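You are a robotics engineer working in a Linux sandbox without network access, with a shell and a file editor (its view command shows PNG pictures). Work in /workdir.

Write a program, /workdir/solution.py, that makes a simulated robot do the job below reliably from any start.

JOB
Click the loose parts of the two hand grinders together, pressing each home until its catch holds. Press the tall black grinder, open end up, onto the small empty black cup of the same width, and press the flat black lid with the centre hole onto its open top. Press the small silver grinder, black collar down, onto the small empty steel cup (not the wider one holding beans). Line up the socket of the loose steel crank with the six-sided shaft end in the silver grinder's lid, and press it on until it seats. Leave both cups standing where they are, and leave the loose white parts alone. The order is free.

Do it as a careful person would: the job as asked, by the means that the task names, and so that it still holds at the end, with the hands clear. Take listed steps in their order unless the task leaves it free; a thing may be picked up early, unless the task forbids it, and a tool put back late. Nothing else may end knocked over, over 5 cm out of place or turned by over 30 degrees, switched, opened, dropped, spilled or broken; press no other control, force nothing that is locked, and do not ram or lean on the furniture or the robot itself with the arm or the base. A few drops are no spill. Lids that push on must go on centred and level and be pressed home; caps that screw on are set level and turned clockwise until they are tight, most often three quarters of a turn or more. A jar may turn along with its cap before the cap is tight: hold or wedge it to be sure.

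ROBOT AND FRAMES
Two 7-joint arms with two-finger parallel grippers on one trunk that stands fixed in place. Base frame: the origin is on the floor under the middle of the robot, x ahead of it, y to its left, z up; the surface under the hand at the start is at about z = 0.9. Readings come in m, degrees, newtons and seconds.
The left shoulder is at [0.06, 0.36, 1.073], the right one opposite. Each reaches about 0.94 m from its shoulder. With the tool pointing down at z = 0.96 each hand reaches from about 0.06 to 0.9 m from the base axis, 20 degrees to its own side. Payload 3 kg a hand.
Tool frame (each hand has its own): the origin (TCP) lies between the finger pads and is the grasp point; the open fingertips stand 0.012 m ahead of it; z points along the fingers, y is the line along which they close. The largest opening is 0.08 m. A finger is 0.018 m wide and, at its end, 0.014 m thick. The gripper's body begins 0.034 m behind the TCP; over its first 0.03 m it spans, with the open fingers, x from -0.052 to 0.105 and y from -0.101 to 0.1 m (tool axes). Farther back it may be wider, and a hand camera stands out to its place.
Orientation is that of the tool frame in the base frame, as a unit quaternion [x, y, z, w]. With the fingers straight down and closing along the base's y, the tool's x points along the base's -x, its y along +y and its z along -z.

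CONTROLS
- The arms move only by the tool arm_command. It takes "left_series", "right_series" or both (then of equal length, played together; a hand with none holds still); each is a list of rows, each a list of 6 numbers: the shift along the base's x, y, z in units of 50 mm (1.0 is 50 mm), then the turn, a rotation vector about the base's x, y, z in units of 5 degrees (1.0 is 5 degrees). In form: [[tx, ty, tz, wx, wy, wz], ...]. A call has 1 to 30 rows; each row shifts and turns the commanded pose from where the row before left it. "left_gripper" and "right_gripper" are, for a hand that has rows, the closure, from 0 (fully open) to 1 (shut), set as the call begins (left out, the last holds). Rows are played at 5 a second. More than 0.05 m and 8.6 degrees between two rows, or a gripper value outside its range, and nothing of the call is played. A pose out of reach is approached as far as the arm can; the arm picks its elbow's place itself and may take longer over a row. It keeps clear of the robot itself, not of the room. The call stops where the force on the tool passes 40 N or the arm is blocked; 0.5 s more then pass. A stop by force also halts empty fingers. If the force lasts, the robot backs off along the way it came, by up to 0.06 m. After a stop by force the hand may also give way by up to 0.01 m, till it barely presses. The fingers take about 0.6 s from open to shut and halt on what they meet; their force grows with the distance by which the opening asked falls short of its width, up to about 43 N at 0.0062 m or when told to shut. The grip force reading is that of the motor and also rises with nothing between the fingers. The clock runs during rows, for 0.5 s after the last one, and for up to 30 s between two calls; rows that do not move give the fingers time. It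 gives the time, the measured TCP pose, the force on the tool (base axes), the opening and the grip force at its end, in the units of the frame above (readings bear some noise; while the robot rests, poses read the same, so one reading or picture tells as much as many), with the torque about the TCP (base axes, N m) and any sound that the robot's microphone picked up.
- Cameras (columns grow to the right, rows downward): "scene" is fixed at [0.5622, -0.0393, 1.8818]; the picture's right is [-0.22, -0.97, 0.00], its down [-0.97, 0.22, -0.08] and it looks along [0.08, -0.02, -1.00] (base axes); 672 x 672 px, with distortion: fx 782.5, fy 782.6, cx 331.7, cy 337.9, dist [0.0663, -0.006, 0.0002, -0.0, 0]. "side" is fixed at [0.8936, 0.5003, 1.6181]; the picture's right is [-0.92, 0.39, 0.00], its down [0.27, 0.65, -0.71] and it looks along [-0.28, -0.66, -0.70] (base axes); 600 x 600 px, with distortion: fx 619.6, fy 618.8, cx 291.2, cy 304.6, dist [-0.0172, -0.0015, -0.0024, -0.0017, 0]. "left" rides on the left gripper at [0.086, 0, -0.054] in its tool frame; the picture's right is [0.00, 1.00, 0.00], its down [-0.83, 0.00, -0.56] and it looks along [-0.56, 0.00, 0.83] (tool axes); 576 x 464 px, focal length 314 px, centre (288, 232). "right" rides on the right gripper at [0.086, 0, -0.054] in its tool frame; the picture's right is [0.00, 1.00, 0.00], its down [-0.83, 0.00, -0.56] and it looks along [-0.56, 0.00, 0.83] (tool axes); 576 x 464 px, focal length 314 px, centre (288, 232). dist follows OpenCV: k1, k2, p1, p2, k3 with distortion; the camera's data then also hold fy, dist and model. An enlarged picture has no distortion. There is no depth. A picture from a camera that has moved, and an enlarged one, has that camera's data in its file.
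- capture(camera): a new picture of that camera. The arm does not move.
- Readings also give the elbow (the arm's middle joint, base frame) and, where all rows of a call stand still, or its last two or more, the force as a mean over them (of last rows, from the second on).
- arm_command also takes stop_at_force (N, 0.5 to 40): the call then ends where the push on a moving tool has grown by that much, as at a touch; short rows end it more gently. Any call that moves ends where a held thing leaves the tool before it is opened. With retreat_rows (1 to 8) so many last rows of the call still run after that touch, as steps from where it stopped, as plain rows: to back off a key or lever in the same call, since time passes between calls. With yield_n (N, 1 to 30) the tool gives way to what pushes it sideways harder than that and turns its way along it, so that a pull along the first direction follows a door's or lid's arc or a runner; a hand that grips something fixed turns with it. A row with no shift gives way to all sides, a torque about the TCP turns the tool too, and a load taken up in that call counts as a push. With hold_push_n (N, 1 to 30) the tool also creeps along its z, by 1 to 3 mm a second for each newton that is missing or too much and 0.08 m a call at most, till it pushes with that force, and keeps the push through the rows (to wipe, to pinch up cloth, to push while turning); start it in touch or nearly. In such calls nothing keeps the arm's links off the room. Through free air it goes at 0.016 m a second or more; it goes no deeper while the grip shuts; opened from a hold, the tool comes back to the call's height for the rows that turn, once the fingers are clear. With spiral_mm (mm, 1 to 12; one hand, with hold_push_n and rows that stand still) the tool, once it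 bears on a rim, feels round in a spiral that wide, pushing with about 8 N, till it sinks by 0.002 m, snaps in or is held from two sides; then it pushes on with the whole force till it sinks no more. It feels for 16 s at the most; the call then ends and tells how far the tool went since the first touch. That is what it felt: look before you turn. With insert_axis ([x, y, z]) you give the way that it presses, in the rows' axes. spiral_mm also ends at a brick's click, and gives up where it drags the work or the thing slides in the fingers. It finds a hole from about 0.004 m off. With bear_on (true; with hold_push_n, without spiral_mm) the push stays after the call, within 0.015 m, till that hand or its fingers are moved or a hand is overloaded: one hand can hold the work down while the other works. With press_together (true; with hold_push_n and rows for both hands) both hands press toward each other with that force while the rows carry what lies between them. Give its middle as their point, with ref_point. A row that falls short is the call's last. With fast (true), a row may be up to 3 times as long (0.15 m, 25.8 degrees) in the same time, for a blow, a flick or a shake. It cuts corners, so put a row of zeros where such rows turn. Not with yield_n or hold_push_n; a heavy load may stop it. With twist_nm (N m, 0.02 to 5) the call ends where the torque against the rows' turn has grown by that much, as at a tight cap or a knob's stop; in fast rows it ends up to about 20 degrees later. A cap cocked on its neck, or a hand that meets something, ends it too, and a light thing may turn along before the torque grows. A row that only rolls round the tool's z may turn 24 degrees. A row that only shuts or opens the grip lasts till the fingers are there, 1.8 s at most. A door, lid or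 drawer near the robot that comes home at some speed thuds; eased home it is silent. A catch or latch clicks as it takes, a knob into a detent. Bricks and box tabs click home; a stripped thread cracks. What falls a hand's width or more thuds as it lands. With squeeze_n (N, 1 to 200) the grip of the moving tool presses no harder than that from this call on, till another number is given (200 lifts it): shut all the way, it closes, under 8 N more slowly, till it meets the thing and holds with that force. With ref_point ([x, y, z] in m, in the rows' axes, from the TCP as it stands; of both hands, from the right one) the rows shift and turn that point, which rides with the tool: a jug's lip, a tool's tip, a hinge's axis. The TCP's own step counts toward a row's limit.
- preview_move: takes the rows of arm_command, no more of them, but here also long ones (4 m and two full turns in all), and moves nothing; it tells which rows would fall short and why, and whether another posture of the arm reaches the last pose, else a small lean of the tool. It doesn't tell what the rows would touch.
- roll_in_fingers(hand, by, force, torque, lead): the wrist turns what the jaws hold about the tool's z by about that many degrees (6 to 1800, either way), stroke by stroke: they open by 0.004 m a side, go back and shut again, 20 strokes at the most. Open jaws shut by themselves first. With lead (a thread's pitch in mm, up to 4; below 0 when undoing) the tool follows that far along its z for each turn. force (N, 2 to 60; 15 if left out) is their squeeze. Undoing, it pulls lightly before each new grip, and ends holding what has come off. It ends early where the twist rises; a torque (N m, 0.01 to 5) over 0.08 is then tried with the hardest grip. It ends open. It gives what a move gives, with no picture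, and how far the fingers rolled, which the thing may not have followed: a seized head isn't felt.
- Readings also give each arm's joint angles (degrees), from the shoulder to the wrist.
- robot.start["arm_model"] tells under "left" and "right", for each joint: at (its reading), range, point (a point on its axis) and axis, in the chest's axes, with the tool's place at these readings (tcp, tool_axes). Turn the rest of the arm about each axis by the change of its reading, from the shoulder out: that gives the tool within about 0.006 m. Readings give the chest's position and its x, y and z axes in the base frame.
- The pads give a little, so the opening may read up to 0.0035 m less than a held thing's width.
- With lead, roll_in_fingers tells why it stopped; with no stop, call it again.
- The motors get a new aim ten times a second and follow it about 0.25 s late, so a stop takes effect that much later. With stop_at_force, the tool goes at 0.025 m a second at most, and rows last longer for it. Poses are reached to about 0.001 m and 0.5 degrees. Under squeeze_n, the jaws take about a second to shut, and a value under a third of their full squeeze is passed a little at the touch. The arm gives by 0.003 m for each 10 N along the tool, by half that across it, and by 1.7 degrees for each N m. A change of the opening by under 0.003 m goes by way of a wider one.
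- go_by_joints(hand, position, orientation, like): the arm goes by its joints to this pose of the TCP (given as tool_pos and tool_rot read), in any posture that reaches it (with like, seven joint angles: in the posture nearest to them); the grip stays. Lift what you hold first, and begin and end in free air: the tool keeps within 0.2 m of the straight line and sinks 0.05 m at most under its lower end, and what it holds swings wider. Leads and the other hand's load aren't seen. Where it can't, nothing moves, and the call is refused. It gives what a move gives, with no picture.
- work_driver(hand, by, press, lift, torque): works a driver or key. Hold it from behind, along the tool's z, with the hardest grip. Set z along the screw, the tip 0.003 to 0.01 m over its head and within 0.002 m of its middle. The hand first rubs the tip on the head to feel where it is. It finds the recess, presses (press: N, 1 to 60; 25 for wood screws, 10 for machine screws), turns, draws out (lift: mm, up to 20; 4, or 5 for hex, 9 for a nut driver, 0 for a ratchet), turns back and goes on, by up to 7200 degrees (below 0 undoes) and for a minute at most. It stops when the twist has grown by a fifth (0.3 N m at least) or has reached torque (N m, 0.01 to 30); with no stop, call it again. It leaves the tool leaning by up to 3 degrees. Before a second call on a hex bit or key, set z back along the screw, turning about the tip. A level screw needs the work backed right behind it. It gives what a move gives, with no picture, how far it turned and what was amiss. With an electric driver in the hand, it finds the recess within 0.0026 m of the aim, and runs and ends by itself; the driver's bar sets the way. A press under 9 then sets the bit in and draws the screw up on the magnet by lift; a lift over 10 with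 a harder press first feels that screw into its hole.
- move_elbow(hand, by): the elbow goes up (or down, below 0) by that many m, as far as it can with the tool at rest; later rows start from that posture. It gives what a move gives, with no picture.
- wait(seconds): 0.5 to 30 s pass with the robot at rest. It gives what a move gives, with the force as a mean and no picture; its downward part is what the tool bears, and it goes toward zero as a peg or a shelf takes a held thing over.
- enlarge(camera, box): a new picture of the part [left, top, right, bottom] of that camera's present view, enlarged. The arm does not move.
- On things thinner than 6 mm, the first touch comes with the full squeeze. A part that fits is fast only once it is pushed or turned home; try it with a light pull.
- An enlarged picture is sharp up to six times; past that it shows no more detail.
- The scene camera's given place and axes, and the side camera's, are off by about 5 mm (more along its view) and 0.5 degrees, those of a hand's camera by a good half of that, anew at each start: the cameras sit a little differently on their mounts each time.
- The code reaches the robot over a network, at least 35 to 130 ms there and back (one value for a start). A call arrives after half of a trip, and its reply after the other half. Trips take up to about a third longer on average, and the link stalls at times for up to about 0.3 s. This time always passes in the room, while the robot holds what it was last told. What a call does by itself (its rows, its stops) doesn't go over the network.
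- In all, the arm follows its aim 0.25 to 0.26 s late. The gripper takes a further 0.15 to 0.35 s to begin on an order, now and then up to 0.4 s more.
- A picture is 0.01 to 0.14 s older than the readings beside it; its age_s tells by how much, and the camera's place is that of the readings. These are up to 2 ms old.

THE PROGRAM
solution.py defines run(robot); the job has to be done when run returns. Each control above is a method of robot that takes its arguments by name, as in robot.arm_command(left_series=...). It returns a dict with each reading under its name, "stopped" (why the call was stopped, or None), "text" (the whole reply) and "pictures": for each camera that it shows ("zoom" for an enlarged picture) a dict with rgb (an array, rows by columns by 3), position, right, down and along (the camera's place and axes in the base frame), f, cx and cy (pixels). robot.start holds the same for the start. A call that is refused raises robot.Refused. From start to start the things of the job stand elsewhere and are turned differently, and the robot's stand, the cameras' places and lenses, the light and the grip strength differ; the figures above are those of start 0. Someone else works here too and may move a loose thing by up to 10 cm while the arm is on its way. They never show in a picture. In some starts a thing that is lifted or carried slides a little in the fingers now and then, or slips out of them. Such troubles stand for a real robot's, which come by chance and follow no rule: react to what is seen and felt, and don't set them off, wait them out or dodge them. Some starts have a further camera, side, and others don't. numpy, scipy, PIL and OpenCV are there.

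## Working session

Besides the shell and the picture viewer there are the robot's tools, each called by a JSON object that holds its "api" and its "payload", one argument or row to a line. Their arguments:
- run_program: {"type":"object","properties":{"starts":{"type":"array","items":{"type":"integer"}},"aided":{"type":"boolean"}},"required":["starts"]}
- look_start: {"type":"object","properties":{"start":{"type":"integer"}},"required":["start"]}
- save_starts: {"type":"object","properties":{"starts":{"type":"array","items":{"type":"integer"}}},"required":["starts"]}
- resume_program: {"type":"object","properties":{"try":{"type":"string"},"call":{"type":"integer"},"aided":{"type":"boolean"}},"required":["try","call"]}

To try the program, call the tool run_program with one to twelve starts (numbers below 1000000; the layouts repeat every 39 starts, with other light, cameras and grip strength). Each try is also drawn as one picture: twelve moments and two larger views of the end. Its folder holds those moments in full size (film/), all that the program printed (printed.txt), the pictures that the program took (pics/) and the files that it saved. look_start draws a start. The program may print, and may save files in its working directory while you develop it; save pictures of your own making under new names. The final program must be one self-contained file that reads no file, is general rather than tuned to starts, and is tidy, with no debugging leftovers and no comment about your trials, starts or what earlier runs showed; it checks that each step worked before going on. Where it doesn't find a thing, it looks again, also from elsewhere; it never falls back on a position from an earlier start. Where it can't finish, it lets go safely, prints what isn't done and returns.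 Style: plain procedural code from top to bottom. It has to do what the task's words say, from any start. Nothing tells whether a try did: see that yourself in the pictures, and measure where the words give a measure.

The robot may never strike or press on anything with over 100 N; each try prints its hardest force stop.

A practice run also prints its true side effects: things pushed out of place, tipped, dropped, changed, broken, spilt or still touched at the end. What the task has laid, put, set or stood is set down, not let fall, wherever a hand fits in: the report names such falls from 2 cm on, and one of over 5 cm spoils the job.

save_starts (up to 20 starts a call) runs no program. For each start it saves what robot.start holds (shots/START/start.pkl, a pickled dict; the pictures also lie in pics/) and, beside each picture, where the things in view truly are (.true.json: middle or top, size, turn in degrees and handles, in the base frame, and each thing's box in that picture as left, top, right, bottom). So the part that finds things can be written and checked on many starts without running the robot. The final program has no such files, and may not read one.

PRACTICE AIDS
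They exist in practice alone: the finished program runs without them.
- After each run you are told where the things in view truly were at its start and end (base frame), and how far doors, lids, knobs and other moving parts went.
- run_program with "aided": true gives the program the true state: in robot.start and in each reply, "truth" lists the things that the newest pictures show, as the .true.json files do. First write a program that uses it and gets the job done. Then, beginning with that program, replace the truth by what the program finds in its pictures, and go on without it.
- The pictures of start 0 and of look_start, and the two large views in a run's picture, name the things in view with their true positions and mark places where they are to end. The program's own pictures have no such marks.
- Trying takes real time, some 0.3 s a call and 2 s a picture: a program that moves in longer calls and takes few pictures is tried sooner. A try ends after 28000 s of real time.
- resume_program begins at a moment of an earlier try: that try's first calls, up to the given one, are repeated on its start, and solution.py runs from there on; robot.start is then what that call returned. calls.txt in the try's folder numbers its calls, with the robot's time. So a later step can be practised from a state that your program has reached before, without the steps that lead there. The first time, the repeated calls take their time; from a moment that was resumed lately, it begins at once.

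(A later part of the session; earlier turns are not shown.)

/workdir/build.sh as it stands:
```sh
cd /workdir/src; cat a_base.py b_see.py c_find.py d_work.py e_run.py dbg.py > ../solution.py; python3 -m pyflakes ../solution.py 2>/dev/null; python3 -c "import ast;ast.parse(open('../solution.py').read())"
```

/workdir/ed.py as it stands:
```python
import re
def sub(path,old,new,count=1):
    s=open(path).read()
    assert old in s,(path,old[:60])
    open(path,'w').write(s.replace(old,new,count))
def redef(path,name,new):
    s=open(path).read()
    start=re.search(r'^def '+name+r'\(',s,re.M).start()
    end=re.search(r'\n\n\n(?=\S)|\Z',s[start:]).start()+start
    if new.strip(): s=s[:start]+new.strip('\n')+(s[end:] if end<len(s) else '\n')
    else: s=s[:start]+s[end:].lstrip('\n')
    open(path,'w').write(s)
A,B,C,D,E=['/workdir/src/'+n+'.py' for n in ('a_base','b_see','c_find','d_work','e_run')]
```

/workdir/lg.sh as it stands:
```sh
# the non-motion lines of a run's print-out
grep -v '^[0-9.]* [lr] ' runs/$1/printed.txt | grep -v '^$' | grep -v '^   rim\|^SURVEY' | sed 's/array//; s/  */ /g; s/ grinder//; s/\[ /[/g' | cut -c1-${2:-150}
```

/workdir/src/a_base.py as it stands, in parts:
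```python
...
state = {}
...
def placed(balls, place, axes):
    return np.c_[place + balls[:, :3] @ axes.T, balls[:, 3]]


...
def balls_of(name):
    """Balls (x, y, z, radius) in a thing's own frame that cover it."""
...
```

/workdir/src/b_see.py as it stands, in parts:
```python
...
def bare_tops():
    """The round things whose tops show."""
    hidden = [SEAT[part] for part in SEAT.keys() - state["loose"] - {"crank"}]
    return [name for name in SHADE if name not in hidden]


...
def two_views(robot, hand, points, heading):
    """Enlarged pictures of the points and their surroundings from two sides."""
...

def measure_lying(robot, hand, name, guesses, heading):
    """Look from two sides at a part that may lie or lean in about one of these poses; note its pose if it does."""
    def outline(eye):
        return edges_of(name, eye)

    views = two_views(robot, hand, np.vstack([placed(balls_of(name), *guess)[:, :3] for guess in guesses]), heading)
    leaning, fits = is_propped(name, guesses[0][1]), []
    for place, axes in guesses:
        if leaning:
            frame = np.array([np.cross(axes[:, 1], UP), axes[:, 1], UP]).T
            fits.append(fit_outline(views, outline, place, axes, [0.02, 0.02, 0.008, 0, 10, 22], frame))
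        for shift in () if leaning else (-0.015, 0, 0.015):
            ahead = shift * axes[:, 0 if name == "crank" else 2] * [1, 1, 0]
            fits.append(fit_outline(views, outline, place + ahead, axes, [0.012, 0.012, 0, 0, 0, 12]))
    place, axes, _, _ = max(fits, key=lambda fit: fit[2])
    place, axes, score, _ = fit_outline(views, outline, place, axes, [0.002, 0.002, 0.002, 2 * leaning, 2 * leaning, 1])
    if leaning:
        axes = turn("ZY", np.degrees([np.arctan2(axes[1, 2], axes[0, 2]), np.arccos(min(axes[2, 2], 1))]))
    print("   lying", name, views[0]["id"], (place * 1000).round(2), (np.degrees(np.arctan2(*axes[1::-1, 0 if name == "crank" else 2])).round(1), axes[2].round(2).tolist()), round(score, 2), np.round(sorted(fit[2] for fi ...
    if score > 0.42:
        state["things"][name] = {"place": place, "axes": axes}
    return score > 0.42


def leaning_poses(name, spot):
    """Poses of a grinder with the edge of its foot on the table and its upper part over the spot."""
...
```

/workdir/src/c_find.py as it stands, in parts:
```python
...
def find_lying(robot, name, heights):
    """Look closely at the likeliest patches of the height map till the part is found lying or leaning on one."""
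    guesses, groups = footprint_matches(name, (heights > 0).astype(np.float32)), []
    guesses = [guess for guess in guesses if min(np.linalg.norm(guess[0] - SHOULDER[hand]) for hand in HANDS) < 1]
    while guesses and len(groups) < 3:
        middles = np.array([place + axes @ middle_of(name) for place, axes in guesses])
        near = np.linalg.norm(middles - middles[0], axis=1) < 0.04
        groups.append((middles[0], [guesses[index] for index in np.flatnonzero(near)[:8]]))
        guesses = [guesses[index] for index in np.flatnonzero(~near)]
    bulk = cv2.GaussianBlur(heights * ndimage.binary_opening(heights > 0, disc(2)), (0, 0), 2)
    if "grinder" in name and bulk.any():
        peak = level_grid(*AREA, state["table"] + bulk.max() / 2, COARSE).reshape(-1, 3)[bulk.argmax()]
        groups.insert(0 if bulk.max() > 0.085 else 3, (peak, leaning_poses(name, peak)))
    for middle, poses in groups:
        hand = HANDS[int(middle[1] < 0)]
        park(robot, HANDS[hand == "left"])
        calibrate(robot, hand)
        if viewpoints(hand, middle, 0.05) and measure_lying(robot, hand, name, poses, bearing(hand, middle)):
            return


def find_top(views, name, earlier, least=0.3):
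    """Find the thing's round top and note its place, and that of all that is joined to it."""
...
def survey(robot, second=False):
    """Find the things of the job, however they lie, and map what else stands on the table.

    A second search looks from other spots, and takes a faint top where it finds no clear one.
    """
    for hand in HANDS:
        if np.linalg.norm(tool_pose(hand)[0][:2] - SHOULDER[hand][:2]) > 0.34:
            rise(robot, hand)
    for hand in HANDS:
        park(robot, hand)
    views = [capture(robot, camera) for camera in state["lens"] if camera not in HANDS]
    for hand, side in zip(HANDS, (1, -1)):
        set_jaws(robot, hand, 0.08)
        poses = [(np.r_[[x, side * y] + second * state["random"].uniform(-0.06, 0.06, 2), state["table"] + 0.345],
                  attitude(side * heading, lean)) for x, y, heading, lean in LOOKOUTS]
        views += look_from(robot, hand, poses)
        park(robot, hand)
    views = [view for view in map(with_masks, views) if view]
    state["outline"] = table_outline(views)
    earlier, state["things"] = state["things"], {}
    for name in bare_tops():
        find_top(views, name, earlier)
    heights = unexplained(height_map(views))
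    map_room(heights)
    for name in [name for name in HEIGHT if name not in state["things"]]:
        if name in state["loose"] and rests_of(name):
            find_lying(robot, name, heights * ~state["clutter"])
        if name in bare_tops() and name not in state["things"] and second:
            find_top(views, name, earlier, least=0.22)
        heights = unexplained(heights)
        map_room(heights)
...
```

```bash
cd /workdir; sh lg.sh 063_start104 | grep -v '^ERR' | cut -c1-120 | head -120
```

```text
 found steel cup [0.678 0.046 0.952] 0.36 0.59
 found lid [0.768 0.33 0.913] 0.49 0.66
 found silver [0.79 -0.2 1.006] 0.37 1.35
 found black [0.81 0.06 1.022] 0.43 0.16
 cal right steel cup [679.09 46.07 951.8 23.38 -0.85 2.97 -0.29 -0.72 -5.47 7.38] 0.367
 lying crank 18 [660.14 -128.7 915.04] (np.float64(90.0), [-0.2, 0.0, 0.98]) 0.59 [0.59 0.59 0.32 0.31 0.27 0.27 0.27]
 found steel cup [0.68 0.046 0.952] 0.48 0.63
 found lid [0.768 0.33 0.913] 0.5 0.69
 found silver [0.4 -0.72 1.006] 0.0 0.0
 found black [0.81 0.06 1.022] 0.41 0.16
 found black cup [0.708 0.11 0.952] 0.35 0.14
 cal left steel cup [679.1 46.06 952.09 23.22 -2.29 -1.18 4.1 -3.92 0.2 4.77] 0.346
setback: no viewpoint is in reach
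 found black cup [0.708 0.11 0.952] 0.42 0.15
 found steel cup [0.68 0.046 0.952] 0.4 0.58
 found lid [0.768 0.33 0.913] 0.41 0.67
 found silver [0.792 -0.2 1.006] 0.31 1.38
 found black [0.81 0.06 1.022] 0.36 0.17
 lying crank 47 [660.23 -128.71 914.77] (np.float64(90.0), [-0.2, 0.0, 0.98]) 0.59 [0.57 0.57 0.3 0.3 0.27 0.26 0.26]
PLAN silver right 5 13 53 None
 top steel cup [679.04 45.83 951.75 23.39] 0.094
 top silver [790.04 -199.94 1005.84 23.28] 0.19
 again silver 53 [0.02 0.06 0.43] 0.0 0.69 0.44
 grip silver 54 tip [-0.23 0.06 0.24] turn [-0. 0.1 0.1] 0.61 0.52 []
 grip silver 55 tip [-0.16 -0.15 0.09] turn [-0.1 0. 0.1] 0.67 0.64 []
 grip silver 56 tip [-0.08 -0.12 0.09] turn [-0.1 0. 0. ] 0.65 0.63 []
 again steel cup 57 [-0.31 0.04 0. ] 0.0 0.43 0.29
FEEL silver [-0. -0. 0.] [0.3 -0.1 0. ]
PRESS 12 [679.5 45.9 1009.1] 1
LEFT silver [0.4 -0.2 0. ]
the silver has clicked onto the steel cup
DONE silver
PLAN black left 25 24 73 None
 top black cup [706.78 109.23 952.04 23.44] 0.047
 top black [810.05 60.08 1022.55 23.48] 0.178
 again black 62 [0.56 -0.43 -0.12] 0.0 0.68 0.43
 grip black 63 tip [0.68 -0.39 0.09] turn [-0.1 0.3 0. ] 0.71 0.49 []
 grip black 64 tip [-0.16 0.03 -0.32] turn [-0. 0.7 0. ] 0.75 0.65 []
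SLID
 again black cup 65 [0.04 0.11 0. ] 0.0 0.47 0.44
FEEL black [-0. -0. 0.] [0.2 -0.9 15.9]
FEEL black [-0. 0.1 0. ] [0.2 -0.2 1.3]
PRESS 12 [706.4 110.4 1029.7] 1
LEFT black [0.3 0.3 0.4]
the black has clicked onto the black cup
DONE black
PLAN lid left 0 4 51 None
 top black [706.6 108.93 1052.76 23.36] 0.081
 top lid [769.89 329.8 912.6 22.99] 0.175
 again lid 70 [0.05 0.12 -0.47] 0.0 0.76 0.44
 grip lid 71 tip [0.17 -0.11 -0.45] turn [0. 0.1 0.1] 0.54 0.27 []
 grip lid 72 tip [0.46 -0.01 -0.35] turn [-0.1 0.6 -0. ] 0.62 0.52 []
SLID
 again black 73 [0.57 0.63 0. ] 0.0 0.58 0.14
FEEL lid [-0. -0. 0.] [0.2 -0.3 -0.2]
PRESS 8 [706.2 108.4 1065.1] 0
LEFT lid [-0. -0. -0.1]
PRESS 12 [707.5 108.1 1072.6] 1
HOME lid [0.8 -0.9 -0.5] True
the lid has clicked onto the black
DONE lid
PLAN crank right -5 49 49 None
 top silver [679.16 45.4 1035.64 23.28] 0.066
 shaft -18.5 0.67 []
 lying crank 76 [660.1 -128.13 914.77] (np.float64(89.9), [-0.2, 0.0, 0.98]) 0.57 [0.57 0.56 0.56]
 again crank 78 [-0.11 0.55 -1.44] 0.3 0.55 0.41
 grip crank 79 tip [0. 0.07 -0.06] turn [0.1 0. -0.1] 0.65 0.56 []
 grip crank 80 tip [-2.32 0.13 -3.7 ] turn [0.3 9.3 -0.3] 0.45 0.07 []
SLID
 grip crank 81 tip [-0.5 0.09 0.23] turn [0.2 0.8 -0.1] 0.42 0.38 []
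 again silver 82 [0.39 0.08 0. ] 0.0 0.69 0.3
FEEL crank [-0. -0. 0.] [0.5 0.2 7.2]
FEEL crank [-0. -0. 0.] [0.3 -0.3 7.2]
FEEL crank [-0.1 0.1 0. ] [0. 0.3 7. ]
FEEL crank [-0.2 -0.1 0. ] [-0.1 -0.2 7. ]
FEEL crank [-0.2 0.1 0. ] [0.4 0.3 7.3]
 grip crank 83 tip [-0.28 0.09 0.03] turn [0.3 0.9 -0. ] 0.42 0.39 []
 again silver 84 [0.75 0.12 0. ] 0.0 0.69 0.18
FEEL crank [-0.2 0.1 0. ] [-0.6 0.1 7.2]
FEEL crank [-0.1 0.1 0. ] [-0.1 0.3 7.1]
FEEL crank [-0.1 -0.2 0. ] [-0. -0.5 7. ]
FEEL crank [-0.2 -0.1 0. ] [0.1 0.5 6.9]
FEEL crank [-0.2 -0.1 0. ] [-0.2 -0.5 7. ]
 grip crank 85 tip [-0.57 0.12 0.19] turn [0.2 1.1 -0.1] 0.42 0.38 []
 again silver 86 [0.58 -0.09 0. ] 0.0 0.68 0.19
FEEL crank [-0.1 -0. 0. ] [-0.4 0.1 7.1]
FEEL crank [0.2 -0.1 0. ] [-0. 0.6 7.2]
FEEL crank [0.2 -0.1 0. ] [-0.3 0.8 7.1]
FEEL crank [0.1 -0. 0. ] [-0. 0.3 7.1]
FEEL crank [0.1 -0.1 0. ] [-0.1 -0.5 7.1]
 grip crank 87 tip [-0.43 0.1 0.13] turn [0.1 1. -0.1] 0.43 0.38 []
 again silver 88 [0.87 0. 0. ] 0.0 0.69 0.14
FEEL crank [0.2 -0.1 0. ] [0.1 0. 7.1]
FEEL crank [-0.2 -0.1 0. ] [0.4 0.2 7. ]
FEEL crank [-0.3 -0.1 0. ] [-0.3 0.3 7.1]
FEEL crank [-0.2 -0.1 0. ] [-0.3 0.2 7. ]
FEEL crank [0.2 -0.2 0. ] [0.4 0.8 7. ]
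 grip crank 89 tip [0.14 0.05 -0.06] turn [0. -1.2 -0.1] 0.41 0.38 []
 again silver 90 [0.78 0.01 0. ] 0.0 0.68 0.16
FEEL crank [0.3 -0.1 0. ] [-0. 0.4 7.1]
FEEL crank [0.3 -0.1 0. ] [0.5 1. 7.5]
FEEL crank [0.3 -0.1 0. ] [0.4 -0.1 7.4]
FEEL crank [-0. -0.1 0. ] [0.6 0.7 7.3]
FEEL crank [0.3 -0.1 0. ] [0.8 0.1 7.4]
 grip crank 91 tip [-3.02 0.16 -2.78] turn [0. 9.6 0.1] 0.32 0.14 []
setback: the crank did not go home
 found lid [0.706 0.108 1.061] 0.4 0.63
 found silver [0.68 0.046 1.036] 0.4 1.22
 lying crank 102 [662.84 -125.07 915.41] (np.float64(23.8), [-0.2, 0.0, 0.98]) 0.63 [0.63 0.63 0.61 0.32 0.26 0.26 0.26]
PLAN crank right -5 13 13 None
 top silver [679.83 45.2 1035.72 23.27] 0.081
 shaft -19.8 0.66 []
 lying crank 106 [662.94 -125.27 915.9 ] (np.float64(23.9), [-0.2, 0.0, 0.98]) 0.64 [0.62 0.61 0.61]
 again crank 108 [0.6 0.28 -1.99] 0.1 0.58 0.52
 grip crank 109 tip [-0.11 0.09 -0.64] turn [0.2 0.4 -0.2] 0.58 0.26 []
 grip crank 110 tip [0.23 0.02 -0.03] turn [-0.1 -0.6 -0.2] 0.65 0.63 []
 again silver 111 [0.02 0.02 0. ] 0.0 0.75 0.74
FEEL crank [-0. -0. 0.] [-0.2 -0.2 2.9]
PRESS 8 [679.3 44.2 1049.4] 0
LEFT crank [0.2 -0.3 3. ]
```

```bash
cd /workdir; python3 - <<'E'
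from ed import *
sub(C,'''    A second search looks from other spots, and takes a faint top where it finds no clear one.''','''    A second search seeks what is still missing from other spots, and takes a faint top where it finds no clear one.''')
sub(C,'''    earlier, state["things"] = state["things"], {}
    for name in bare_tops():
        find_top(views, name, earlier)
''','''    earlier, state["things"] = state["things"], dict(state["things"]) if second else {}
    for name in bare_tops():
        if name not in state["things"]:
            find_top(views, name, earlier)
''')
sub(C,'''        groups.append((middles[0], [guesses[index] for index in np.flatnonzero(near)[:8]]))''','''        groups.append([guesses[index] for index in np.flatnonzero(near)[:8]])''')
sub(C,'''(peak, leaning_poses(name, peak)))
    for middle, poses in groups:
''','''leaning_poses(name, peak))
    for poses in groups:
        middle = spots_of(name, poses).mean(0)
''')
sub(B,'''two_views(robot, hand, np.vstack([placed(balls_of(name), *guess)[:, :3] for guess in guesses]), heading)''','''two_views(robot, hand, spots_of(name, guesses), heading)''')
sub(B,'''def measure_lying(''','''def spots_of(name, poses):
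    """Points all over the room that the part takes up in these poses."""
    return np.vstack([placed(balls_of(name), *pose)[:, :3] for pose in poses])


def measure_lying(''')
import glob,re,collections
H=collections.defaultdict(list)
for f in sorted(glob.glob('runs/0[3-6]*/printed.txt')):
    if int(f[5:8])<37: continue
    n=0
    for l in open(f,errors='ignore'):
        if l.startswith('PLAN'): n=0
        if l.startswith('FEEL'): n+=1
        if l.startswith('DONE'): H[l[5:].strip()].append(n)
        if 'did not go home' in l and l.startswith('ERR'): H['fail '+l.split()[2]].append(n)
for k,v in H.items(): print(k,sorted(collections.Counter(v).items()))
E
```

```text
silver grinder [(1, 30), (2, 21), (3, 4), (4, 7), (5, 1), (6, 3), (18, 1)]
black grinder [(1, 25), (2, 14), (3, 11), (4, 9), (5, 5), (6, 1), (7, 2), (16, 1)]
lid [(1, 43), (2, 17), (3, 5), (4, 2), (15, 1), (20, 1)]
crank [(1, 34), (2, 17), (3, 10), (4, 3), (5, 2), (10, 2)]
fail crank [(12, 1), (25, 3)]
```

```bash
cd /workdir; sh build.sh; awk 'length>120 && !/#DBG/{print FILENAME": "FNR}' src/[a-e]_*.py
```

```text
(no output)
```

{"api": "run_program", "payload": {
  "starts": [126,127,129,130,131,132,133,134,135,136,137,138]
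}}

```text
start 126: the program ran to its end; ended at 449 s after 207 calls; force stops 0; side effects: none; picture: runs/064_start126/film.png
truly, at the start (base frame, m): tall grinder catch cup middle [0.735, 0.065, 0.926], turned 114.0 degrees; tall coffee grinder middle [0.76, -0.04, 0.973], turned 90.0 degrees; small grinder catch cup middle [0.684, -0.055, 0.926], turned -141.0 degrees; small grinder hex drive middle [0.74, -0.3, 0.998], turned 90.0 degrees; small grinder lid middle [0.74, -0.3, 1.0], turned 90.0 degrees; plunger middle [0.649, 0.405, 1.023], turned 110.0 degrees; small coffee grinder middle [0.74, -0.3, 0.961], turned 90.0 degrees; small grinder crank handle middle [0.61, -0.181, 0.902], turned 90.0 degrees; small grinder crank knob middle [0.61, -0.13, 0.923], turned to -0.0 degrees (shut 0.0, open 360.0); tall grinder lid middle [0.72, 0.23, 0.906], turned 90.0 degrees; coffee press middle [0.64, 0.43, 0.986], turned 110.0 degrees; tall grinder ring burr middle [0.76, -0.04, 0.918], turned 90.0 degrees; tall grinder cone burr middle [0.76, -0.04, 0.918], turned 90.0 degrees
truly, at the end (base frame, m): tall grinder catch cup middle [0.734, 0.065, 0.926], turned 114.0 degrees; tall coffee grinder middle [0.734, 0.065, 1.002], turned 102.0 degrees; small grinder catch cup middle [0.684, -0.055, 0.926], turned -142.0 degrees; small grinder hex drive middle [0.684, -0.055, 1.027], turned 114.0 degrees; plunger middle [0.649, 0.405, 1.023], turned 110.0 degrees; coffee press middle [0.64, 0.43, 0.986], turned 110.0 degrees
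truly, parts that move: small grinder crank knob turns from 0 (shut) to 360 (open) degrees: -0 at the start, -0 to -0 on the way, -0 at the end; tall grinder shaft turns from 0 (shut) to 360 (open) degrees: -0 at the start, -0 to -0 on the way, 0 at the end

start 127: the program ran to its end; ended at 451 s after 205 calls; force stops 0; side effects: none; picture: runs/064_start127/film.png
truly, at the start (base frame, m): tall grinder catch cup middle [0.687, 0.12, 0.926], turned -19.0 degrees; tall coffee grinder middle [0.81, 0.01, 0.973], turned 90.0 degrees; small grinder catch cup middle [0.706, -0.3, 0.926], turned -77.0 degrees; small grinder hex drive middle [0.79, -0.25, 0.998], turned 90.0 degrees; plunger middle [0.699, 0.455, 1.023], turned 110.0 degrees; small grinder lid middle [0.79, -0.25, 1.0], turned 90.0 degrees; tall grinder lid middle [0.77, 0.28, 0.906], turned 90.0 degrees; coffee press middle [0.69, 0.48, 0.986], turned 110.0 degrees; small coffee grinder middle [0.79, -0.25, 0.961], turned 90.0 degrees; small grinder crank handle middle [0.66, -0.131, 0.902], turned 90.0 degrees; glass succulent planter middle [0.69, -0.56, 0.942], turned 90.0 degrees; small grinder crank knob middle [0.66, -0.08, 0.923], turned to -0.0 degrees (shut 0.0, open 360.0); tall grinder shaft middle [0.81, 0.01, 0.957], turned to -0.0 degrees (shut 0.0, open 360.0); tall grinder ring burr middle [0.81, 0.01, 0.918], turned 90.0 degrees; tall grinder cone burr middle [0.81, 0.01, 0.918], turned 90.0 degrees
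truly, at the end (base frame, m): tall grinder catch cup middle [0.687, 0.119, 0.926], turned -19.0 degrees; tall coffee grinder middle [0.687, 0.119, 1.002], turned 90.0 degrees; small grinder catch cup middle [0.706, -0.299, 0.926], turned -77.0 degrees; small grinder hex drive middle [0.706, -0.299, 1.027], turned 78.0 degrees; plunger middle [0.699, 0.455, 1.023], turned 110.0 degrees; small grinder lid middle [0.706, -0.299, 1.03], turned 78.0 degrees; small coffee grinder middle [0.706, -0.299, 0.99], turned 78.0 degrees; small grinder crank handle middle [0.752, -0.284, 1.037], turned 18.0 degrees; tall grinder lid middle [0.687, 0.119, 1.054], turned 78.0 degrees; coffee press middle [0.69, 0.48, 0.986], turned 110.0 degrees
truly, parts that move: small grinder crank knob turns from 0 (shut) to 360 (open) degrees: -0 at the start, -0.1 to 0.1 on the way, 0.1 at the end; tall grinder shaft turns from 0 (shut) to 360 (open) degrees: -0 at the start, -0 to -0 on the way, -0 at the end

start 129: the program ran to its end; ended at 462 s after 217 calls; force stops 0; side effects: none; picture: runs/064_start129/film.png
truly, at the start (base frame, m): tall grinder catch cup middle [0.654, 0.177, 0.926], turned -7.0 degrees; tall coffee grinder middle [0.71, 0.01, 0.973], turned 90.0 degrees; small grinder catch cup middle [0.795, -0.253, 0.926], turned 58.0 degrees; small grinder hex drive middle [0.69, -0.25, 0.998], turned 90.0 degrees; small grinder lid middle [0.69, -0.25, 1.0], turned 90.0 degrees; small coffee grinder middle [0.69, -0.25, 0.961], turned 90.0 degrees; small grinder crank handle middle [0.56, -0.131, 0.902], turned 90.0 degrees; small grinder crank knob middle [0.56, -0.08, 0.923], turned to -0.0 degrees (shut 0.0, open 360.0); plunger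 middle [0.599, 0.455, 1.023], turned 110.0 degrees; tall grinder shaft middle [0.71, 0.01, 0.957], turned to -0.0 degrees (shut 0.0, open 360.0); tall grinder lid middle [0.67, 0.28, 0.906], turned 90.0 degrees; tall grinder ring burr middle [0.71, 0.01, 0.918], turned 90.0 degrees; tall grinder cone burr middle [0.71, 0.01, 0.918], turned 90.0 degrees; glass succulent planter middle [0.59, -0.56, 0.942], turned 90.0 degrees; coffee press middle [0.59, 0.48, 0.986], turned 110.0 degrees
truly, at the end (base frame, m): tall grinder catch cup middle [0.654, 0.178, 0.926], turned -7.0 degrees; tall coffee grinder middle [0.654, 0.178, 1.002], turned 102.0 degrees; small grinder catch cup middle [0.795, -0.253, 0.926], turned 58.0 degrees; small grinder hex drive middle [0.796, -0.253, 1.027], turned 73.0 degrees; plunger middle [0.599, 0.455, 1.023], turned 110.0 degrees; coffee press middle [0.59, 0.48, 0.986], turned 110.0 degrees; tall grinder lid middle [0.654, 0.178, 1.054], turned -150.0 degrees; tall grinder shaft middle [0.654, 0.178, 0.987], turned to -0.0 degrees (shut 0.0, open 360.0); glass succulent planter middle [0.59, -0.56, 0.942], turned 90.0 degrees
truly, parts that move: small grinder crank knob turns from 0 (shut) to 360 (open) degrees: -0 at the start, -0 to 0.1 on the way, 0.1 at the end; tall grinder shaft turns from 0 (shut) to 360 (open) degrees: -0 at the start, -0 to -0 on the way, -0 at the end; kitchen scale tare button slides from 0 (shut) to 2 (open) mm: -0 at the start, -0 to -0 on the way, -0 at the end; small grinder shaft turns from 0 (shut) to 360 (open) degrees: -0 at the start, -0 to -0 on the way, -0 at the end

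start 130: the program ran to its end; ended at 1188 s after 516 calls; force stops 0; side effects: none; picture: runs/064_start130/film.png
truly, at the start (base frame, m): tall grinder catch cup middle [0.834, 0.13, 0.926], turned 164.0 degrees; tall coffee grinder middle [0.71, -0.04, 0.973], turned 90.0 degrees; small grinder catch cup middle [0.688, -0.124, 0.926], turned -6.0 degrees; small grinder hex drive middle [0.69, -0.3, 0.998], turned 90.0 degrees; small grinder lid middle [0.69, -0.3, 1.0], turned 90.0 degrees; small grinder crank handle middle [0.56, -0.181, 0.902], turned 90.0 degrees; small coffee grinder middle [0.69, -0.3, 0.961], turned 90.0 degrees; small grinder crank knob middle [0.56, -0.13, 0.923], turned to -0.0 degrees (shut 0.0, open 360.0); tall grinder shaft middle [0.71, -0.04, 0.957], turned to -0.0 degrees (shut 0.0, open 360.0); plunger middle [0.599, 0.405, 1.023], turned 110.0 degrees; tall grinder lid middle [0.67, 0.23, 0.906], turned 90.0 degrees; tall grinder ring burr middle [0.71, -0.04, 0.918], turned 90.0 degrees; tall grinder cone burr middle [0.71, -0.04, 0.918], turned 90.0 degrees; coffee press middle [0.59, 0.43, 0.986], turned 110.0 degrees; glass succulent planter middle [0.59, -0.61, 0.942], turned 90.0 degrees; small grinder click washer middle [0.825, -0.192, 0.902], turned 105.0 degrees
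truly, at the end (base frame, m): tall grinder catch cup middle [0.834, 0.13, 0.926], turned 163.0 degrees; tall coffee grinder middle [0.834, 0.13, 1.002], turned 114.0 degrees; small grinder catch cup middle [0.687, -0.125, 0.926], turned -6.0 degrees; small grinder hex drive middle [0.688, -0.125, 1.027], turned 114.0 degrees; plunger middle [0.599, 0.405, 1.023], turned 110.0 degrees; coffee press middle [0.59, 0.43, 0.986], turned 110.0 degrees; small grinder lid middle [0.688, -0.125, 1.03], turned 114.0 degrees
truly, parts that move: small grinder crank knob turns from 0 (shut) to 360 (open) degrees: -0 at the start, -0.1 to 0.4 on the way, 0.4 at the end; tall grinder shaft turns from 0 (shut) to 360 (open) degrees: -0 at the start, -0 to -0 on the way, 0 at the end; kitchen scale tare button slides from 0 (shut) to 2 (open) mm: -0 at the start, -0 to -0 on the way, -0 at the end; tall grinder burr spring slides from 0 (shut) to 2 (open) mm: 0 at the start, 0 to 0 on the way, 0 at the end; small grinder shaft turns from 0 (shut) to 360 (open) degrees: -0 at the start, -0 to -0 on the way, 0 at the end

start 131: the program ran to its end; ended at 603 s after 261 calls; force stops 0; side effects: none; picture: runs/064_start131/film.png
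truly, at the start (base frame, m): tall grinder catch cup middle [0.585, -0.051, 0.926], turned -86.0 degrees; tall coffee grinder middle [0.71, -0.04, 0.973], turned 90.0 degrees; small grinder catch cup middle [0.915, -0.173, 0.926], turned 168.0 degrees; small grinder hex drive middle [0.69, -0.3, 0.998], turned 90.0 degrees; small grinder lid middle [0.69, -0.3, 1.0], turned 90.0 degrees; small coffee grinder middle [0.69, -0.3, 0.961], turned 90.0 degrees; small grinder crank handle middle [0.56, -0.181, 0.902], turned 90.0 degrees; small grinder crank knob middle [0.56, -0.13, 0.923], turned to -0.0 degrees (shut 0.0, open 360.0); plunger middle [0.599, 0.405, 1.023], turned 110.0 degrees; tall grinder shaft middle [0.71, -0.04, 0.957], turned to -0.0 degrees (shut 0.0, open 360.0); tall grinder lid middle [0.67, 0.23, 0.906], turned 90.0 degrees; tall grinder ring burr middle [0.71, -0.04, 0.918], turned 90.0 degrees; tall grinder cone burr middle [0.71, -0.04, 0.918], turned 90.0 degrees; glass succulent planter middle [0.59, -0.61, 0.942], turned 90.0 degrees; coffee press middle [0.59, 0.43, 0.986], turned 110.0 degrees; small grinder click washer middle [0.825, -0.192, 0.902], turned 105.0 degrees
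truly, at the end (base frame, m): tall grinder catch cup middle [0.535, -0.085, 0.926], turned -87.0 degrees; tall coffee grinder middle [0.535, -0.085, 1.002], turned 78.0 degrees; small grinder catch cup middle [0.914, -0.173, 0.926], turned 168.0 degrees; small grinder hex drive middle [0.914, -0.173, 1.027], turned 138.0 degrees; plunger middle [0.599, 0.405, 1.023], turned 110.0 degrees; coffee press middle [0.59, 0.43, 0.986], turned 110.0 degrees; tall grinder lid middle [0.536, -0.086, 1.055], turned 6.0 degrees; tall grinder shaft middle [0.535, -0.085, 0.987], turned to 0.0 degrees (shut 0.0, open 360.0)
truly, parts that move: small grinder crank knob turns from 0 (shut) to 360 (open) degrees: -0 at the start, -0 to -0 on the way, 0 at the end; tall grinder shaft turns from 0 (shut) to 360 (open) degrees: -0 at the start, -0 to -0 on the way, 0 at the end; kitchen scale tare button slides from 0 (shut) to 2 (open) mm: -0 at the start, -0 to -0 on the way, -0 at the end; small grinder shaft turns from 0 (shut) to 360 (open) degrees: -0 at the start, -0 to -0 on the way, -0 at the end

start 132: the program ran to its end; ended at 920 s after 488 calls; force stops 0; side effects: none; picture: runs/064_start132/film.png
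truly, at the start (base frame, m): tall grinder catch cup middle [0.856, 0.002, 0.926], turned 98.0 degrees; tall coffee grinder middle [0.76, 0.01, 0.973], turned 90.0 degrees; small grinder catch cup middle [0.629, -0.011, 0.926], turned 89.0 degrees; small grinder hex drive middle [0.74, -0.25, 0.998], turned 90.0 degrees; plunger middle [0.649, 0.455, 1.023], turned 110.0 degrees; tall grinder lid middle [0.72, 0.28, 0.906], turned 90.0 degrees; coffee press middle [0.64, 0.48, 0.986], turned 110.0 degrees; small grinder lid middle [0.74, -0.25, 1.0], turned 90.0 degrees; small grinder crank handle middle [0.61, -0.131, 0.902], turned 90.0 degrees; small grinder crank knob middle [0.61, -0.08, 0.923], turned to -0.0 degrees (shut 0.0, open 360.0); tall grinder shaft middle [0.76, 0.01, 0.957], turned to -0.0 degrees (shut 0.0, open 360.0); small coffee grinder middle [0.74, -0.25, 0.961], turned 90.0 degrees; tall grinder ring burr middle [0.76, 0.01, 0.918], turned 90.0 degrees; tall grinder cone burr middle [0.76, 0.01, 0.918], turned 90.0 degrees
truly, at the end (base frame, m): tall grinder catch cup middle [0.855, 0.003, 0.926], turned 98.0 degrees; tall coffee grinder middle [0.855, 0.003, 1.002], turned 114.0 degrees; small grinder catch cup middle [0.629, -0.012, 0.926], turned 89.0 degrees; small grinder hex drive middle [0.63, -0.012, 1.027], turned 101.0 degrees; plunger middle [0.649, 0.455, 1.023], turned 110.0 degrees; coffee press middle [0.64, 0.48, 0.986], turned 110.0 degrees
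truly, parts that move: small grinder crank knob turns from 0 (shut) to 360 (open) degrees: -0 at the start, -0.2 to -0 on the way, -0 at the end; tall grinder shaft turns from 0 (shut) to 360 (open) degrees: -0 at the start, -0 to -0 on the way, -0 at the end; tall grinder burr spring slides from 0 (shut) to 2 (open) mm: 0 at the start, 0 to 0 on the way, 0 at the end; kitchen scale tare button slides from 0 (shut) to 2 (open) mm: -0 at the start, -0 to -0 on the way, -0 at the end; small grinder shaft turns from 0 (shut) to 360 (open) degrees: -0.1 at the start, -0.1 to -0.1 on the way, -0.1 at the end

start 133: the program ran to its end; ended at 822 s after 368 calls; force stops 0; side effects: none; picture: runs/064_start133/film.png
truly, at the start (base frame, m): tall grinder catch cup middle [0.675, 0.196, 0.926], turned 167.0 degrees; tall coffee grinder middle [0.76, 0.01, 0.973], turned 90.0 degrees; small grinder catch cup middle [0.649, -0.296, 0.926], turned -132.0 degrees; small grinder hex drive middle [0.74, -0.25, 0.998], turned 90.0 degrees; small grinder lid middle [0.74, -0.25, 1.0], turned 90.0 degrees; small coffee grinder middle [0.74, -0.25, 0.961], turned 90.0 degrees; plunger middle [0.649, 0.455, 1.023], turned 110.0 degrees; small grinder crank handle middle [0.61, -0.131, 0.902], turned 90.0 degrees; small grinder crank knob middle [0.61, -0.08, 0.923], turned to -0.0 degrees (shut 0.0, open 360.0); tall grinder lid middle [0.72, 0.28, 0.906], turned 90.0 degrees; coffee press middle [0.64, 0.48, 0.986], turned 110.0 degrees; tall grinder shaft middle [0.76, 0.01, 0.957], turned to -0.0 degrees (shut 0.0, open 360.0); glass succulent planter middle [0.64, -0.56, 0.942], turned 90.0 degrees; small grinder click washer middle [0.875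, -0.142, 0.902], turned 105.0 degrees; tall grinder ring burr middle [0.76, 0.01, 0.918], turned 90.0 degrees; small grinder adjustment nut middle [0.905, -0.162, 0.903], turned 130.0 degrees
truly, at the end (base frame, m): tall grinder catch cup middle [0.674, 0.196, 0.926], turned 167.0 degrees; tall coffee grinder middle [0.674, 0.196, 1.002], turned 101.0 degrees; small grinder catch cup middle [0.649, -0.296, 0.926], turned -132.0 degrees; small grinder hex drive middle [0.649, -0.296, 1.027], turned 90.0 degrees; plunger middle [0.649, 0.455, 1.023], turned 110.0 degrees; small grinder lid middle [0.649, -0.296, 1.03], turned 90.0 degrees; small grinder crank handle middle [0.691, -0.272, 1.037], turned 29.0 degrees; small coffee grinder middle [0.649, -0.296, 0.99], turned 90.0 degrees; tall grinder lid middle [0.674, 0.196, 1.054], turned 149.0 degrees; coffee press middle [0.64, 0.48, 0.986], turned 110.0 degrees; small grinder crank knob middle [0.732, -0.25, 1.067], turned to 0.0 degrees (shut 0.0, open 360.0)
truly, parts that move: small grinder crank knob turns from 0 (shut) to 360 (open) degrees: -0 at the start, -0.3 to -0 on the way, 0 at the end; tall grinder shaft turns from 0 (shut) to 360 (open) degrees: -0 at the start, -0 to -0 on the way, -0 at the end; tall grinder burr spring slides from 0 (shut) to 2 (open) mm: 0 at the start, 0 to 0 on the way, 0 at the end

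start 134: the program ran to its end; ended at 456 s after 215 calls; force stops 0; side effects: none; picture: runs/064_start134/film.png
truly, at the start (base frame, m): tall grinder catch cup middle [0.623, 0.227, 0.926], turned 146.0 degrees; tall coffee grinder middle [0.76, 0.01, 0.973], turned 90.0 degrees; small grinder catch cup middle [0.762, -0.056, 0.926], turned -101.0 degrees; small grinder hex drive middle [0.74, -0.25, 0.998], turned 90.0 degrees; small grinder lid middle [0.74, -0.25, 1.0], turned 90.0 degrees; plunger middle [0.649, 0.455, 1.023], turned 110.0 degrees; small coffee grinder middle [0.74, -0.25, 0.961], turned 90.0 degrees; tall grinder lid middle [0.72, 0.28, 0.906], turned 90.0 degrees; coffee press middle [0.64, 0.48, 0.986], turned 110.0 degrees; small grinder crank handle middle [0.61, -0.131, 0.902], turned 90.0 degrees; glass succulent planter middle [0.64, -0.56, 0.942], turned 90.0 degrees; small grinder crank knob middle [0.61, -0.08, 0.923], turned to -0.0 degrees (shut 0.0, open 360.0); tall grinder shaft middle [0.76, 0.01, 0.957], turned to -0.0 degrees (shut 0.0, open 360.0); tall grinder ring burr middle [0.76, 0.01, 0.918], turned 90.0 degrees; tall grinder cone burr middle [0.76, 0.01, 0.918], turned 90.0 degrees; small grinder click washer middle [0.876, -0.141, 0.902], turned 105.0 degrees
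truly, at the end (base frame, m): tall grinder catch cup middle [0.623, 0.227, 0.926], turned 146.0 degrees; tall coffee grinder middle [0.623, 0.227, 1.002], turned 114.0 degrees; small grinder catch cup middle [0.761, -0.055, 0.926], turned -101.0 degrees; small grinder hex drive middle [0.761, -0.055, 1.027], turned 102.0 degrees; tall grinder lid middle [0.624, 0.227, 1.055], turned 90.0 degrees; plunger middle [0.649, 0.455, 1.023], turned 110.0 degrees; tall grinder shaft middle [0.623, 0.227, 0.987], turned to -0.0 degrees (shut 0.0, open 360.0); coffee press middle [0.64, 0.48, 0.986], turned 110.0 degrees
truly, parts that move: small grinder crank knob turns from 0 (shut) to 360 (open) degrees: -0 at the start, -0 to 0.1 on the way, 0.1 at the end; tall grinder shaft turns from 0 (shut) to 360 (open) degrees: -0 at the start, -0 to -0 on the way, -0 at the end; small grinder shaft turns from 0 (shut) to 360 (open) degrees: -0 at the start, -0 to -0 on the way, -0 at the end

start 135: the program ran to its end; ended at 578 s after 315 calls; force stops 0; side effects: none; picture: runs/064_start135/film.png
truly, at the start (base frame, m): tall grinder catch cup middle [0.57, 0.106, 0.926], turned 166.0 degrees; tall coffee grinder middle [0.71, 0.01, 0.973], turned 90.0 degrees; small grinder catch cup middle [0.617, -0.219, 0.926], turned 81.0 degrees; small grinder hex drive middle [0.69, -0.25, 0.998], turned 90.0 degrees; small grinder lid middle [0.69, -0.25, 1.0], turned 90.0 degrees; small grinder crank handle middle [0.56, -0.131, 0.902], turned 90.0 degrees; small grinder crank knob middle [0.56, -0.08, 0.923], turned to -0.0 degrees (shut 0.0, open 360.0); small coffee grinder middle [0.69, -0.25, 0.961], turned 90.0 degrees; plunger middle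 [0.599, 0.455, 1.023], turned 110.0 degrees; tall grinder shaft middle [0.71, 0.01, 0.957], turned to -0.0 degrees (shut 0.0, open 360.0); tall grinder lid middle [0.67, 0.28, 0.906], turned 90.0 degrees; coffee press middle [0.59, 0.48, 0.986], turned 110.0 degrees
truly, at the end (base frame, m): tall grinder catch cup middle [0.57, 0.107, 0.926], turned 166.0 degrees; tall coffee grinder middle [0.57, 0.107, 1.002], turned 90.0 degrees; small grinder catch cup middle [0.617, -0.218, 0.926], turned 81.0 degrees; small grinder hex drive middle [0.617, -0.218, 1.027], turned 84.0 degrees; plunger middle [0.599, 0.455, 1.023], turned 110.0 degrees; small grinder lid middle [0.617, -0.218, 1.03], turned 90.0 degrees; tall grinder lid middle [0.57, 0.107, 1.054], turned 91.0 degrees; coffee press middle [0.59, 0.48, 0.986], turned 110.0 degrees; small grinder crank handle middle [0.661, -0.199, 1.037], turned 24.0 degrees; small coffee grinder middle [0.617, -0.218, 0.99], turned 90.0 degrees; tall grinder shaft middle [0.57, 0.107, 0.987], turned to 0.0 degrees (shut 0.0, open 360.0); small grinder crank knob middle [0.704, -0.18, 1.067], turned to -0.1 degrees (shut 0.0, open 360.0); glass succulent planter middle [0.59, -0.56, 0.942], turned 90.0 degrees
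truly, parts that move: small grinder crank knob turns from 0 (shut) to 360 (open) degrees: -0 at the start, -0.1 to -0 on the way, -0.1 at the end; tall grinder shaft turns from 0 (shut) to 360 (open) degrees: -0 at the start, -0 to -0 on the way, 0 at the end; kitchen scale tare button slides from 0 (shut) to 2 (open) mm: -0 at the start, -0 to -0 on the way, -0 at the end; small grinder shaft turns from 0 (shut) to 360 (open) degrees: -0 at the start, -0 to -0 on the way, -0 at the end

start 136: the program ran to its end; ended at 480 s after 231 calls; force stops 0; side effects: none; picture: runs/064_start136/film.png
truly, at the start (base frame, m): tall grinder catch cup middle [0.641, 0.172, 0.926], turned -112.0 degrees; tall coffee grinder middle [0.76, -0.04, 0.973], turned 90.0 degrees; small grinder catch cup middle [0.637, -0.391, 0.926], turned -179.0 degrees; small grinder hex drive middle [0.74, -0.3, 0.998], turned 90.0 degrees; plunger middle [0.649, 0.405, 1.023], turned 110.0 degrees; small grinder lid middle [0.74, -0.3, 1.0], turned 90.0 degrees; tall grinder lid middle [0.72, 0.23, 0.906], turned 90.0 degrees; coffee press middle [0.64, 0.43, 0.986], turned 110.0 degrees; small grinder crank handle middle [0.61, -0.181, 0.902], turned 90.0 degrees; small coffee grinder middle [0.74, -0.3, 0.961], turned 90.0 degrees; small grinder crank knob middle [0.61, -0.13, 0.923], turned to -0.0 degrees (shut 0.0, open 360.0); tall grinder shaft middle [0.76, -0.04, 0.957], turned to -0.0 degrees (shut 0.0, open 360.0)
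truly, at the end (base frame, m): tall grinder catch cup middle [0.641, 0.172, 0.926], turned -112.0 degrees; tall coffee grinder middle [0.641, 0.172, 1.002], turned 114.0 degrees; small grinder catch cup middle [0.637, -0.391, 0.926], turned -179.0 degrees; small grinder hex drive middle [0.637, -0.391, 1.027], turned 90.0 degrees; small grinder lid middle [0.637, -0.391, 1.03], turned 90.0 degrees; plunger middle [0.649, 0.405, 1.023], turned 110.0 degrees; small grinder crank handle middle [0.681, -0.413, 1.037], turned -27.0 degrees; small coffee grinder middle [0.637, -0.391, 0.99], turned 90.0 degrees; tall grinder lid middle [0.641, 0.172, 1.055], turned 126.0 degrees; coffee press middle [0.64, 0.43, 0.986], turned 110.0 degrees; small grinder crank knob middle [0.722, -0.435, 1.067], turned to 0.0 degrees (shut 0.0, open 360.0); tall grinder shaft middle [0.641, 0.172, 0.987], turned to 0.0 degrees (shut 0.0, open 360.0)
truly, parts that move: small grinder crank knob turns from 0 (shut) to 360 (open) degrees: -0 at the start, -0 to -0 on the way, 0 at the end; tall grinder shaft turns from 0 (shut) to 360 (open) degrees: -0 at the start, -0 to -0 on the way, 0 at the end; tall grinder burr spring slides from 0 (shut) to 2 (open) mm: 0 at the start, 0 to 0 on the way, 0 at the end

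start 137: the program ran to its end; ended at 632 s after 281 calls; force stops 0; side effects: none; picture: runs/064_start137/film.png
truly, at the start (base frame, m): tall grinder catch cup middle [0.701, 0.127, 0.926], turned -25.0 degrees; tall coffee grinder middle [0.76, -0.04, 0.973], turned 90.0 degrees; small grinder catch cup middle [0.792, 0.036, 0.926], turned 92.0 degrees; small grinder hex drive middle [0.74, -0.3, 0.998], turned 90.0 degrees; small grinder lid middle [0.74, -0.3, 1.0], turned 90.0 degrees; small grinder crank handle middle [0.61, -0.181, 0.902], turned 90.0 degrees; small coffee grinder middle [0.74, -0.3, 0.961], turned 90.0 degrees; small grinder crank knob middle [0.61, -0.13, 0.923], turned to -0.0 degrees (shut 0.0, open 360.0); plunger middle [0.649, 0.405, 1.023], turned 110.0 degrees; tall grinder lid middle [0.72, 0.23, 0.906], turned 90.0 degrees; tall grinder shaft middle [0.76, -0.04, 0.957], turned to -0.0 degrees (shut 0.0, open 360.0); coffee press middle [0.64, 0.43, 0.986], turned 110.0 degrees; glass succulent planter middle [0.64, -0.61, 0.942], turned 90.0 degrees
truly, at the end (base frame, m): tall grinder catch cup middle [0.7, 0.127, 0.926], turned -25.0 degrees; tall coffee grinder middle [0.7, 0.127, 1.002], turned 102.0 degrees; small grinder catch cup middle [0.713, 0.069, 0.926], turned 82.0 degrees; small grinder hex drive middle [0.713, 0.069, 1.027], turned 162.0 degrees; plunger middle [0.649, 0.405, 1.023], turned 110.0 degrees; coffee press middle [0.64, 0.43, 0.986], turned 110.0 degrees; tall grinder lid middle [0.7, 0.128, 1.055], turned 30.0 degrees
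truly, parts that move: small grinder crank knob turns from 0 (shut) to 360 (open) degrees: -0 at the start, -0.1 to -0 on the way, -0.1 at the end; tall grinder shaft turns from 0 (shut) to 360 (open) degrees: -0 at the start, -0 to -0 on the way, 0 at the end; kitchen scale tare button slides from 0 (shut) to 2 (open) mm: -0 at the start, -0 to -0 on the way, -0 at the end; small grinder shaft turns from 0 (shut) to 360 (open) degrees: -0 at the start, -0.1 to -0 on the way, -0.1 at the end; tall grinder burr spring slides from 0 (shut) to 2 (open) mm: 0 at the start, 0 to 0 on the way, 0 at the end

start 138: the program ran to its end; ended at 492 s after 236 calls; force stops 0; side effects: none; picture: runs/064_start138/film.png
truly, at the start (base frame, m): tall grinder catch cup middle [0.605, 0.151, 0.926], turned 17.0 degrees; tall coffee grinder middle [0.76, 0.01, 0.973], turned 90.0 degrees; small grinder catch cup middle [0.873, -0.259, 0.926], turned -138.0 degrees; small grinder lid middle [0.74, -0.25, 1.0], turned 90.0 degrees; small grinder crank handle middle [0.61, -0.131, 0.902], turned 90.0 degrees; small grinder crank knob middle [0.61, -0.08, 0.923], turned to -0.0 degrees (shut 0.0, open 360.0); small coffee grinder middle [0.74, -0.25, 0.961], turned 90.0 degrees; plunger middle [0.649, 0.455, 1.023], turned 110.0 degrees; tall grinder lid middle [0.72, 0.28, 0.906], turned 90.0 degrees; tall grinder shaft middle [0.76, 0.01, 0.957], turned to -0.0 degrees (shut 0.0, open 360.0); coffee press middle [0.64, 0.48, 0.986], turned 110.0 degrees; tall grinder ring burr middle [0.76, 0.01, 0.918], turned 90.0 degrees; tall grinder cone burr middle [0.76, 0.01, 0.918], turned 90.0 degrees; glass succulent planter middle [0.64, -0.56, 0.942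], turned 90.0 degrees
truly, at the end (base frame, m): tall grinder catch cup middle [0.604, 0.151, 0.926], turned 17.0 degrees; tall coffee grinder middle [0.604, 0.151, 1.002], turned 90.0 degrees; small grinder catch cup middle [0.873, -0.26, 0.926], turned -138.0 degrees; small grinder hex drive middle [0.874, -0.26, 1.027], turned 90.0 degrees; plunger middle [0.649, 0.455, 1.023], turned 110.0 degrees; tall grinder lid middle [0.604, 0.151, 1.054], turned 6.0 degrees; coffee press middle [0.64, 0.48, 0.986], turned 110.0 degrees; tall grinder shaft middle [0.604, 0.151, 0.987], turned to 0.0 degrees (shut 0.0, open 360.0)
truly, parts that move: small grinder crank knob turns from 0 (shut) to 360 (open) degrees: -0 at the start, -0 to -0 on the way, 0 at the end; tall grinder shaft turns from 0 (shut) to 360 (open) degrees: -0 at the start, -0 to -0 on the way, 0 at the end; small grinder shaft turns from 0 (shut) to 360 (open) degrees: -0 at the start, -0 to -0 on the way, -0 at the end
```

```bash
cd /workdir; for s in 126 127 129 130 131 132 133 134 135 136 137 138; do echo "== $s: $(grep -ac 'has clicked' runs/064_start$s/printed.txt)"; grep -a '^setback\|^not done' runs/064_start$s/printed.txt | cut -c1-200; done
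```

```text
== 126: 4
== 127: 4
== 129: 4
== 130: 4
setback: the lid slipped out of the fingers
setback: the lid has been turned over and has to be found again
setback: the crank slipped out of the fingers
setback: the crank slipped out of the fingers
setback: the crank slipped out of the fingers
== 131: 4
setback: the black cup is not where it was seen
== 132: 4
setback: the crank did not go home
== 133: 4
setback: the crank slipped out of the fingers
setback: the crank slipped out of the fingers
setback: the crank slipped out of the fingers
== 134: 4
== 135: 4
== 136: 4
== 137: 4
setback: the steel cup is not where it was seen
== 138: 4
```

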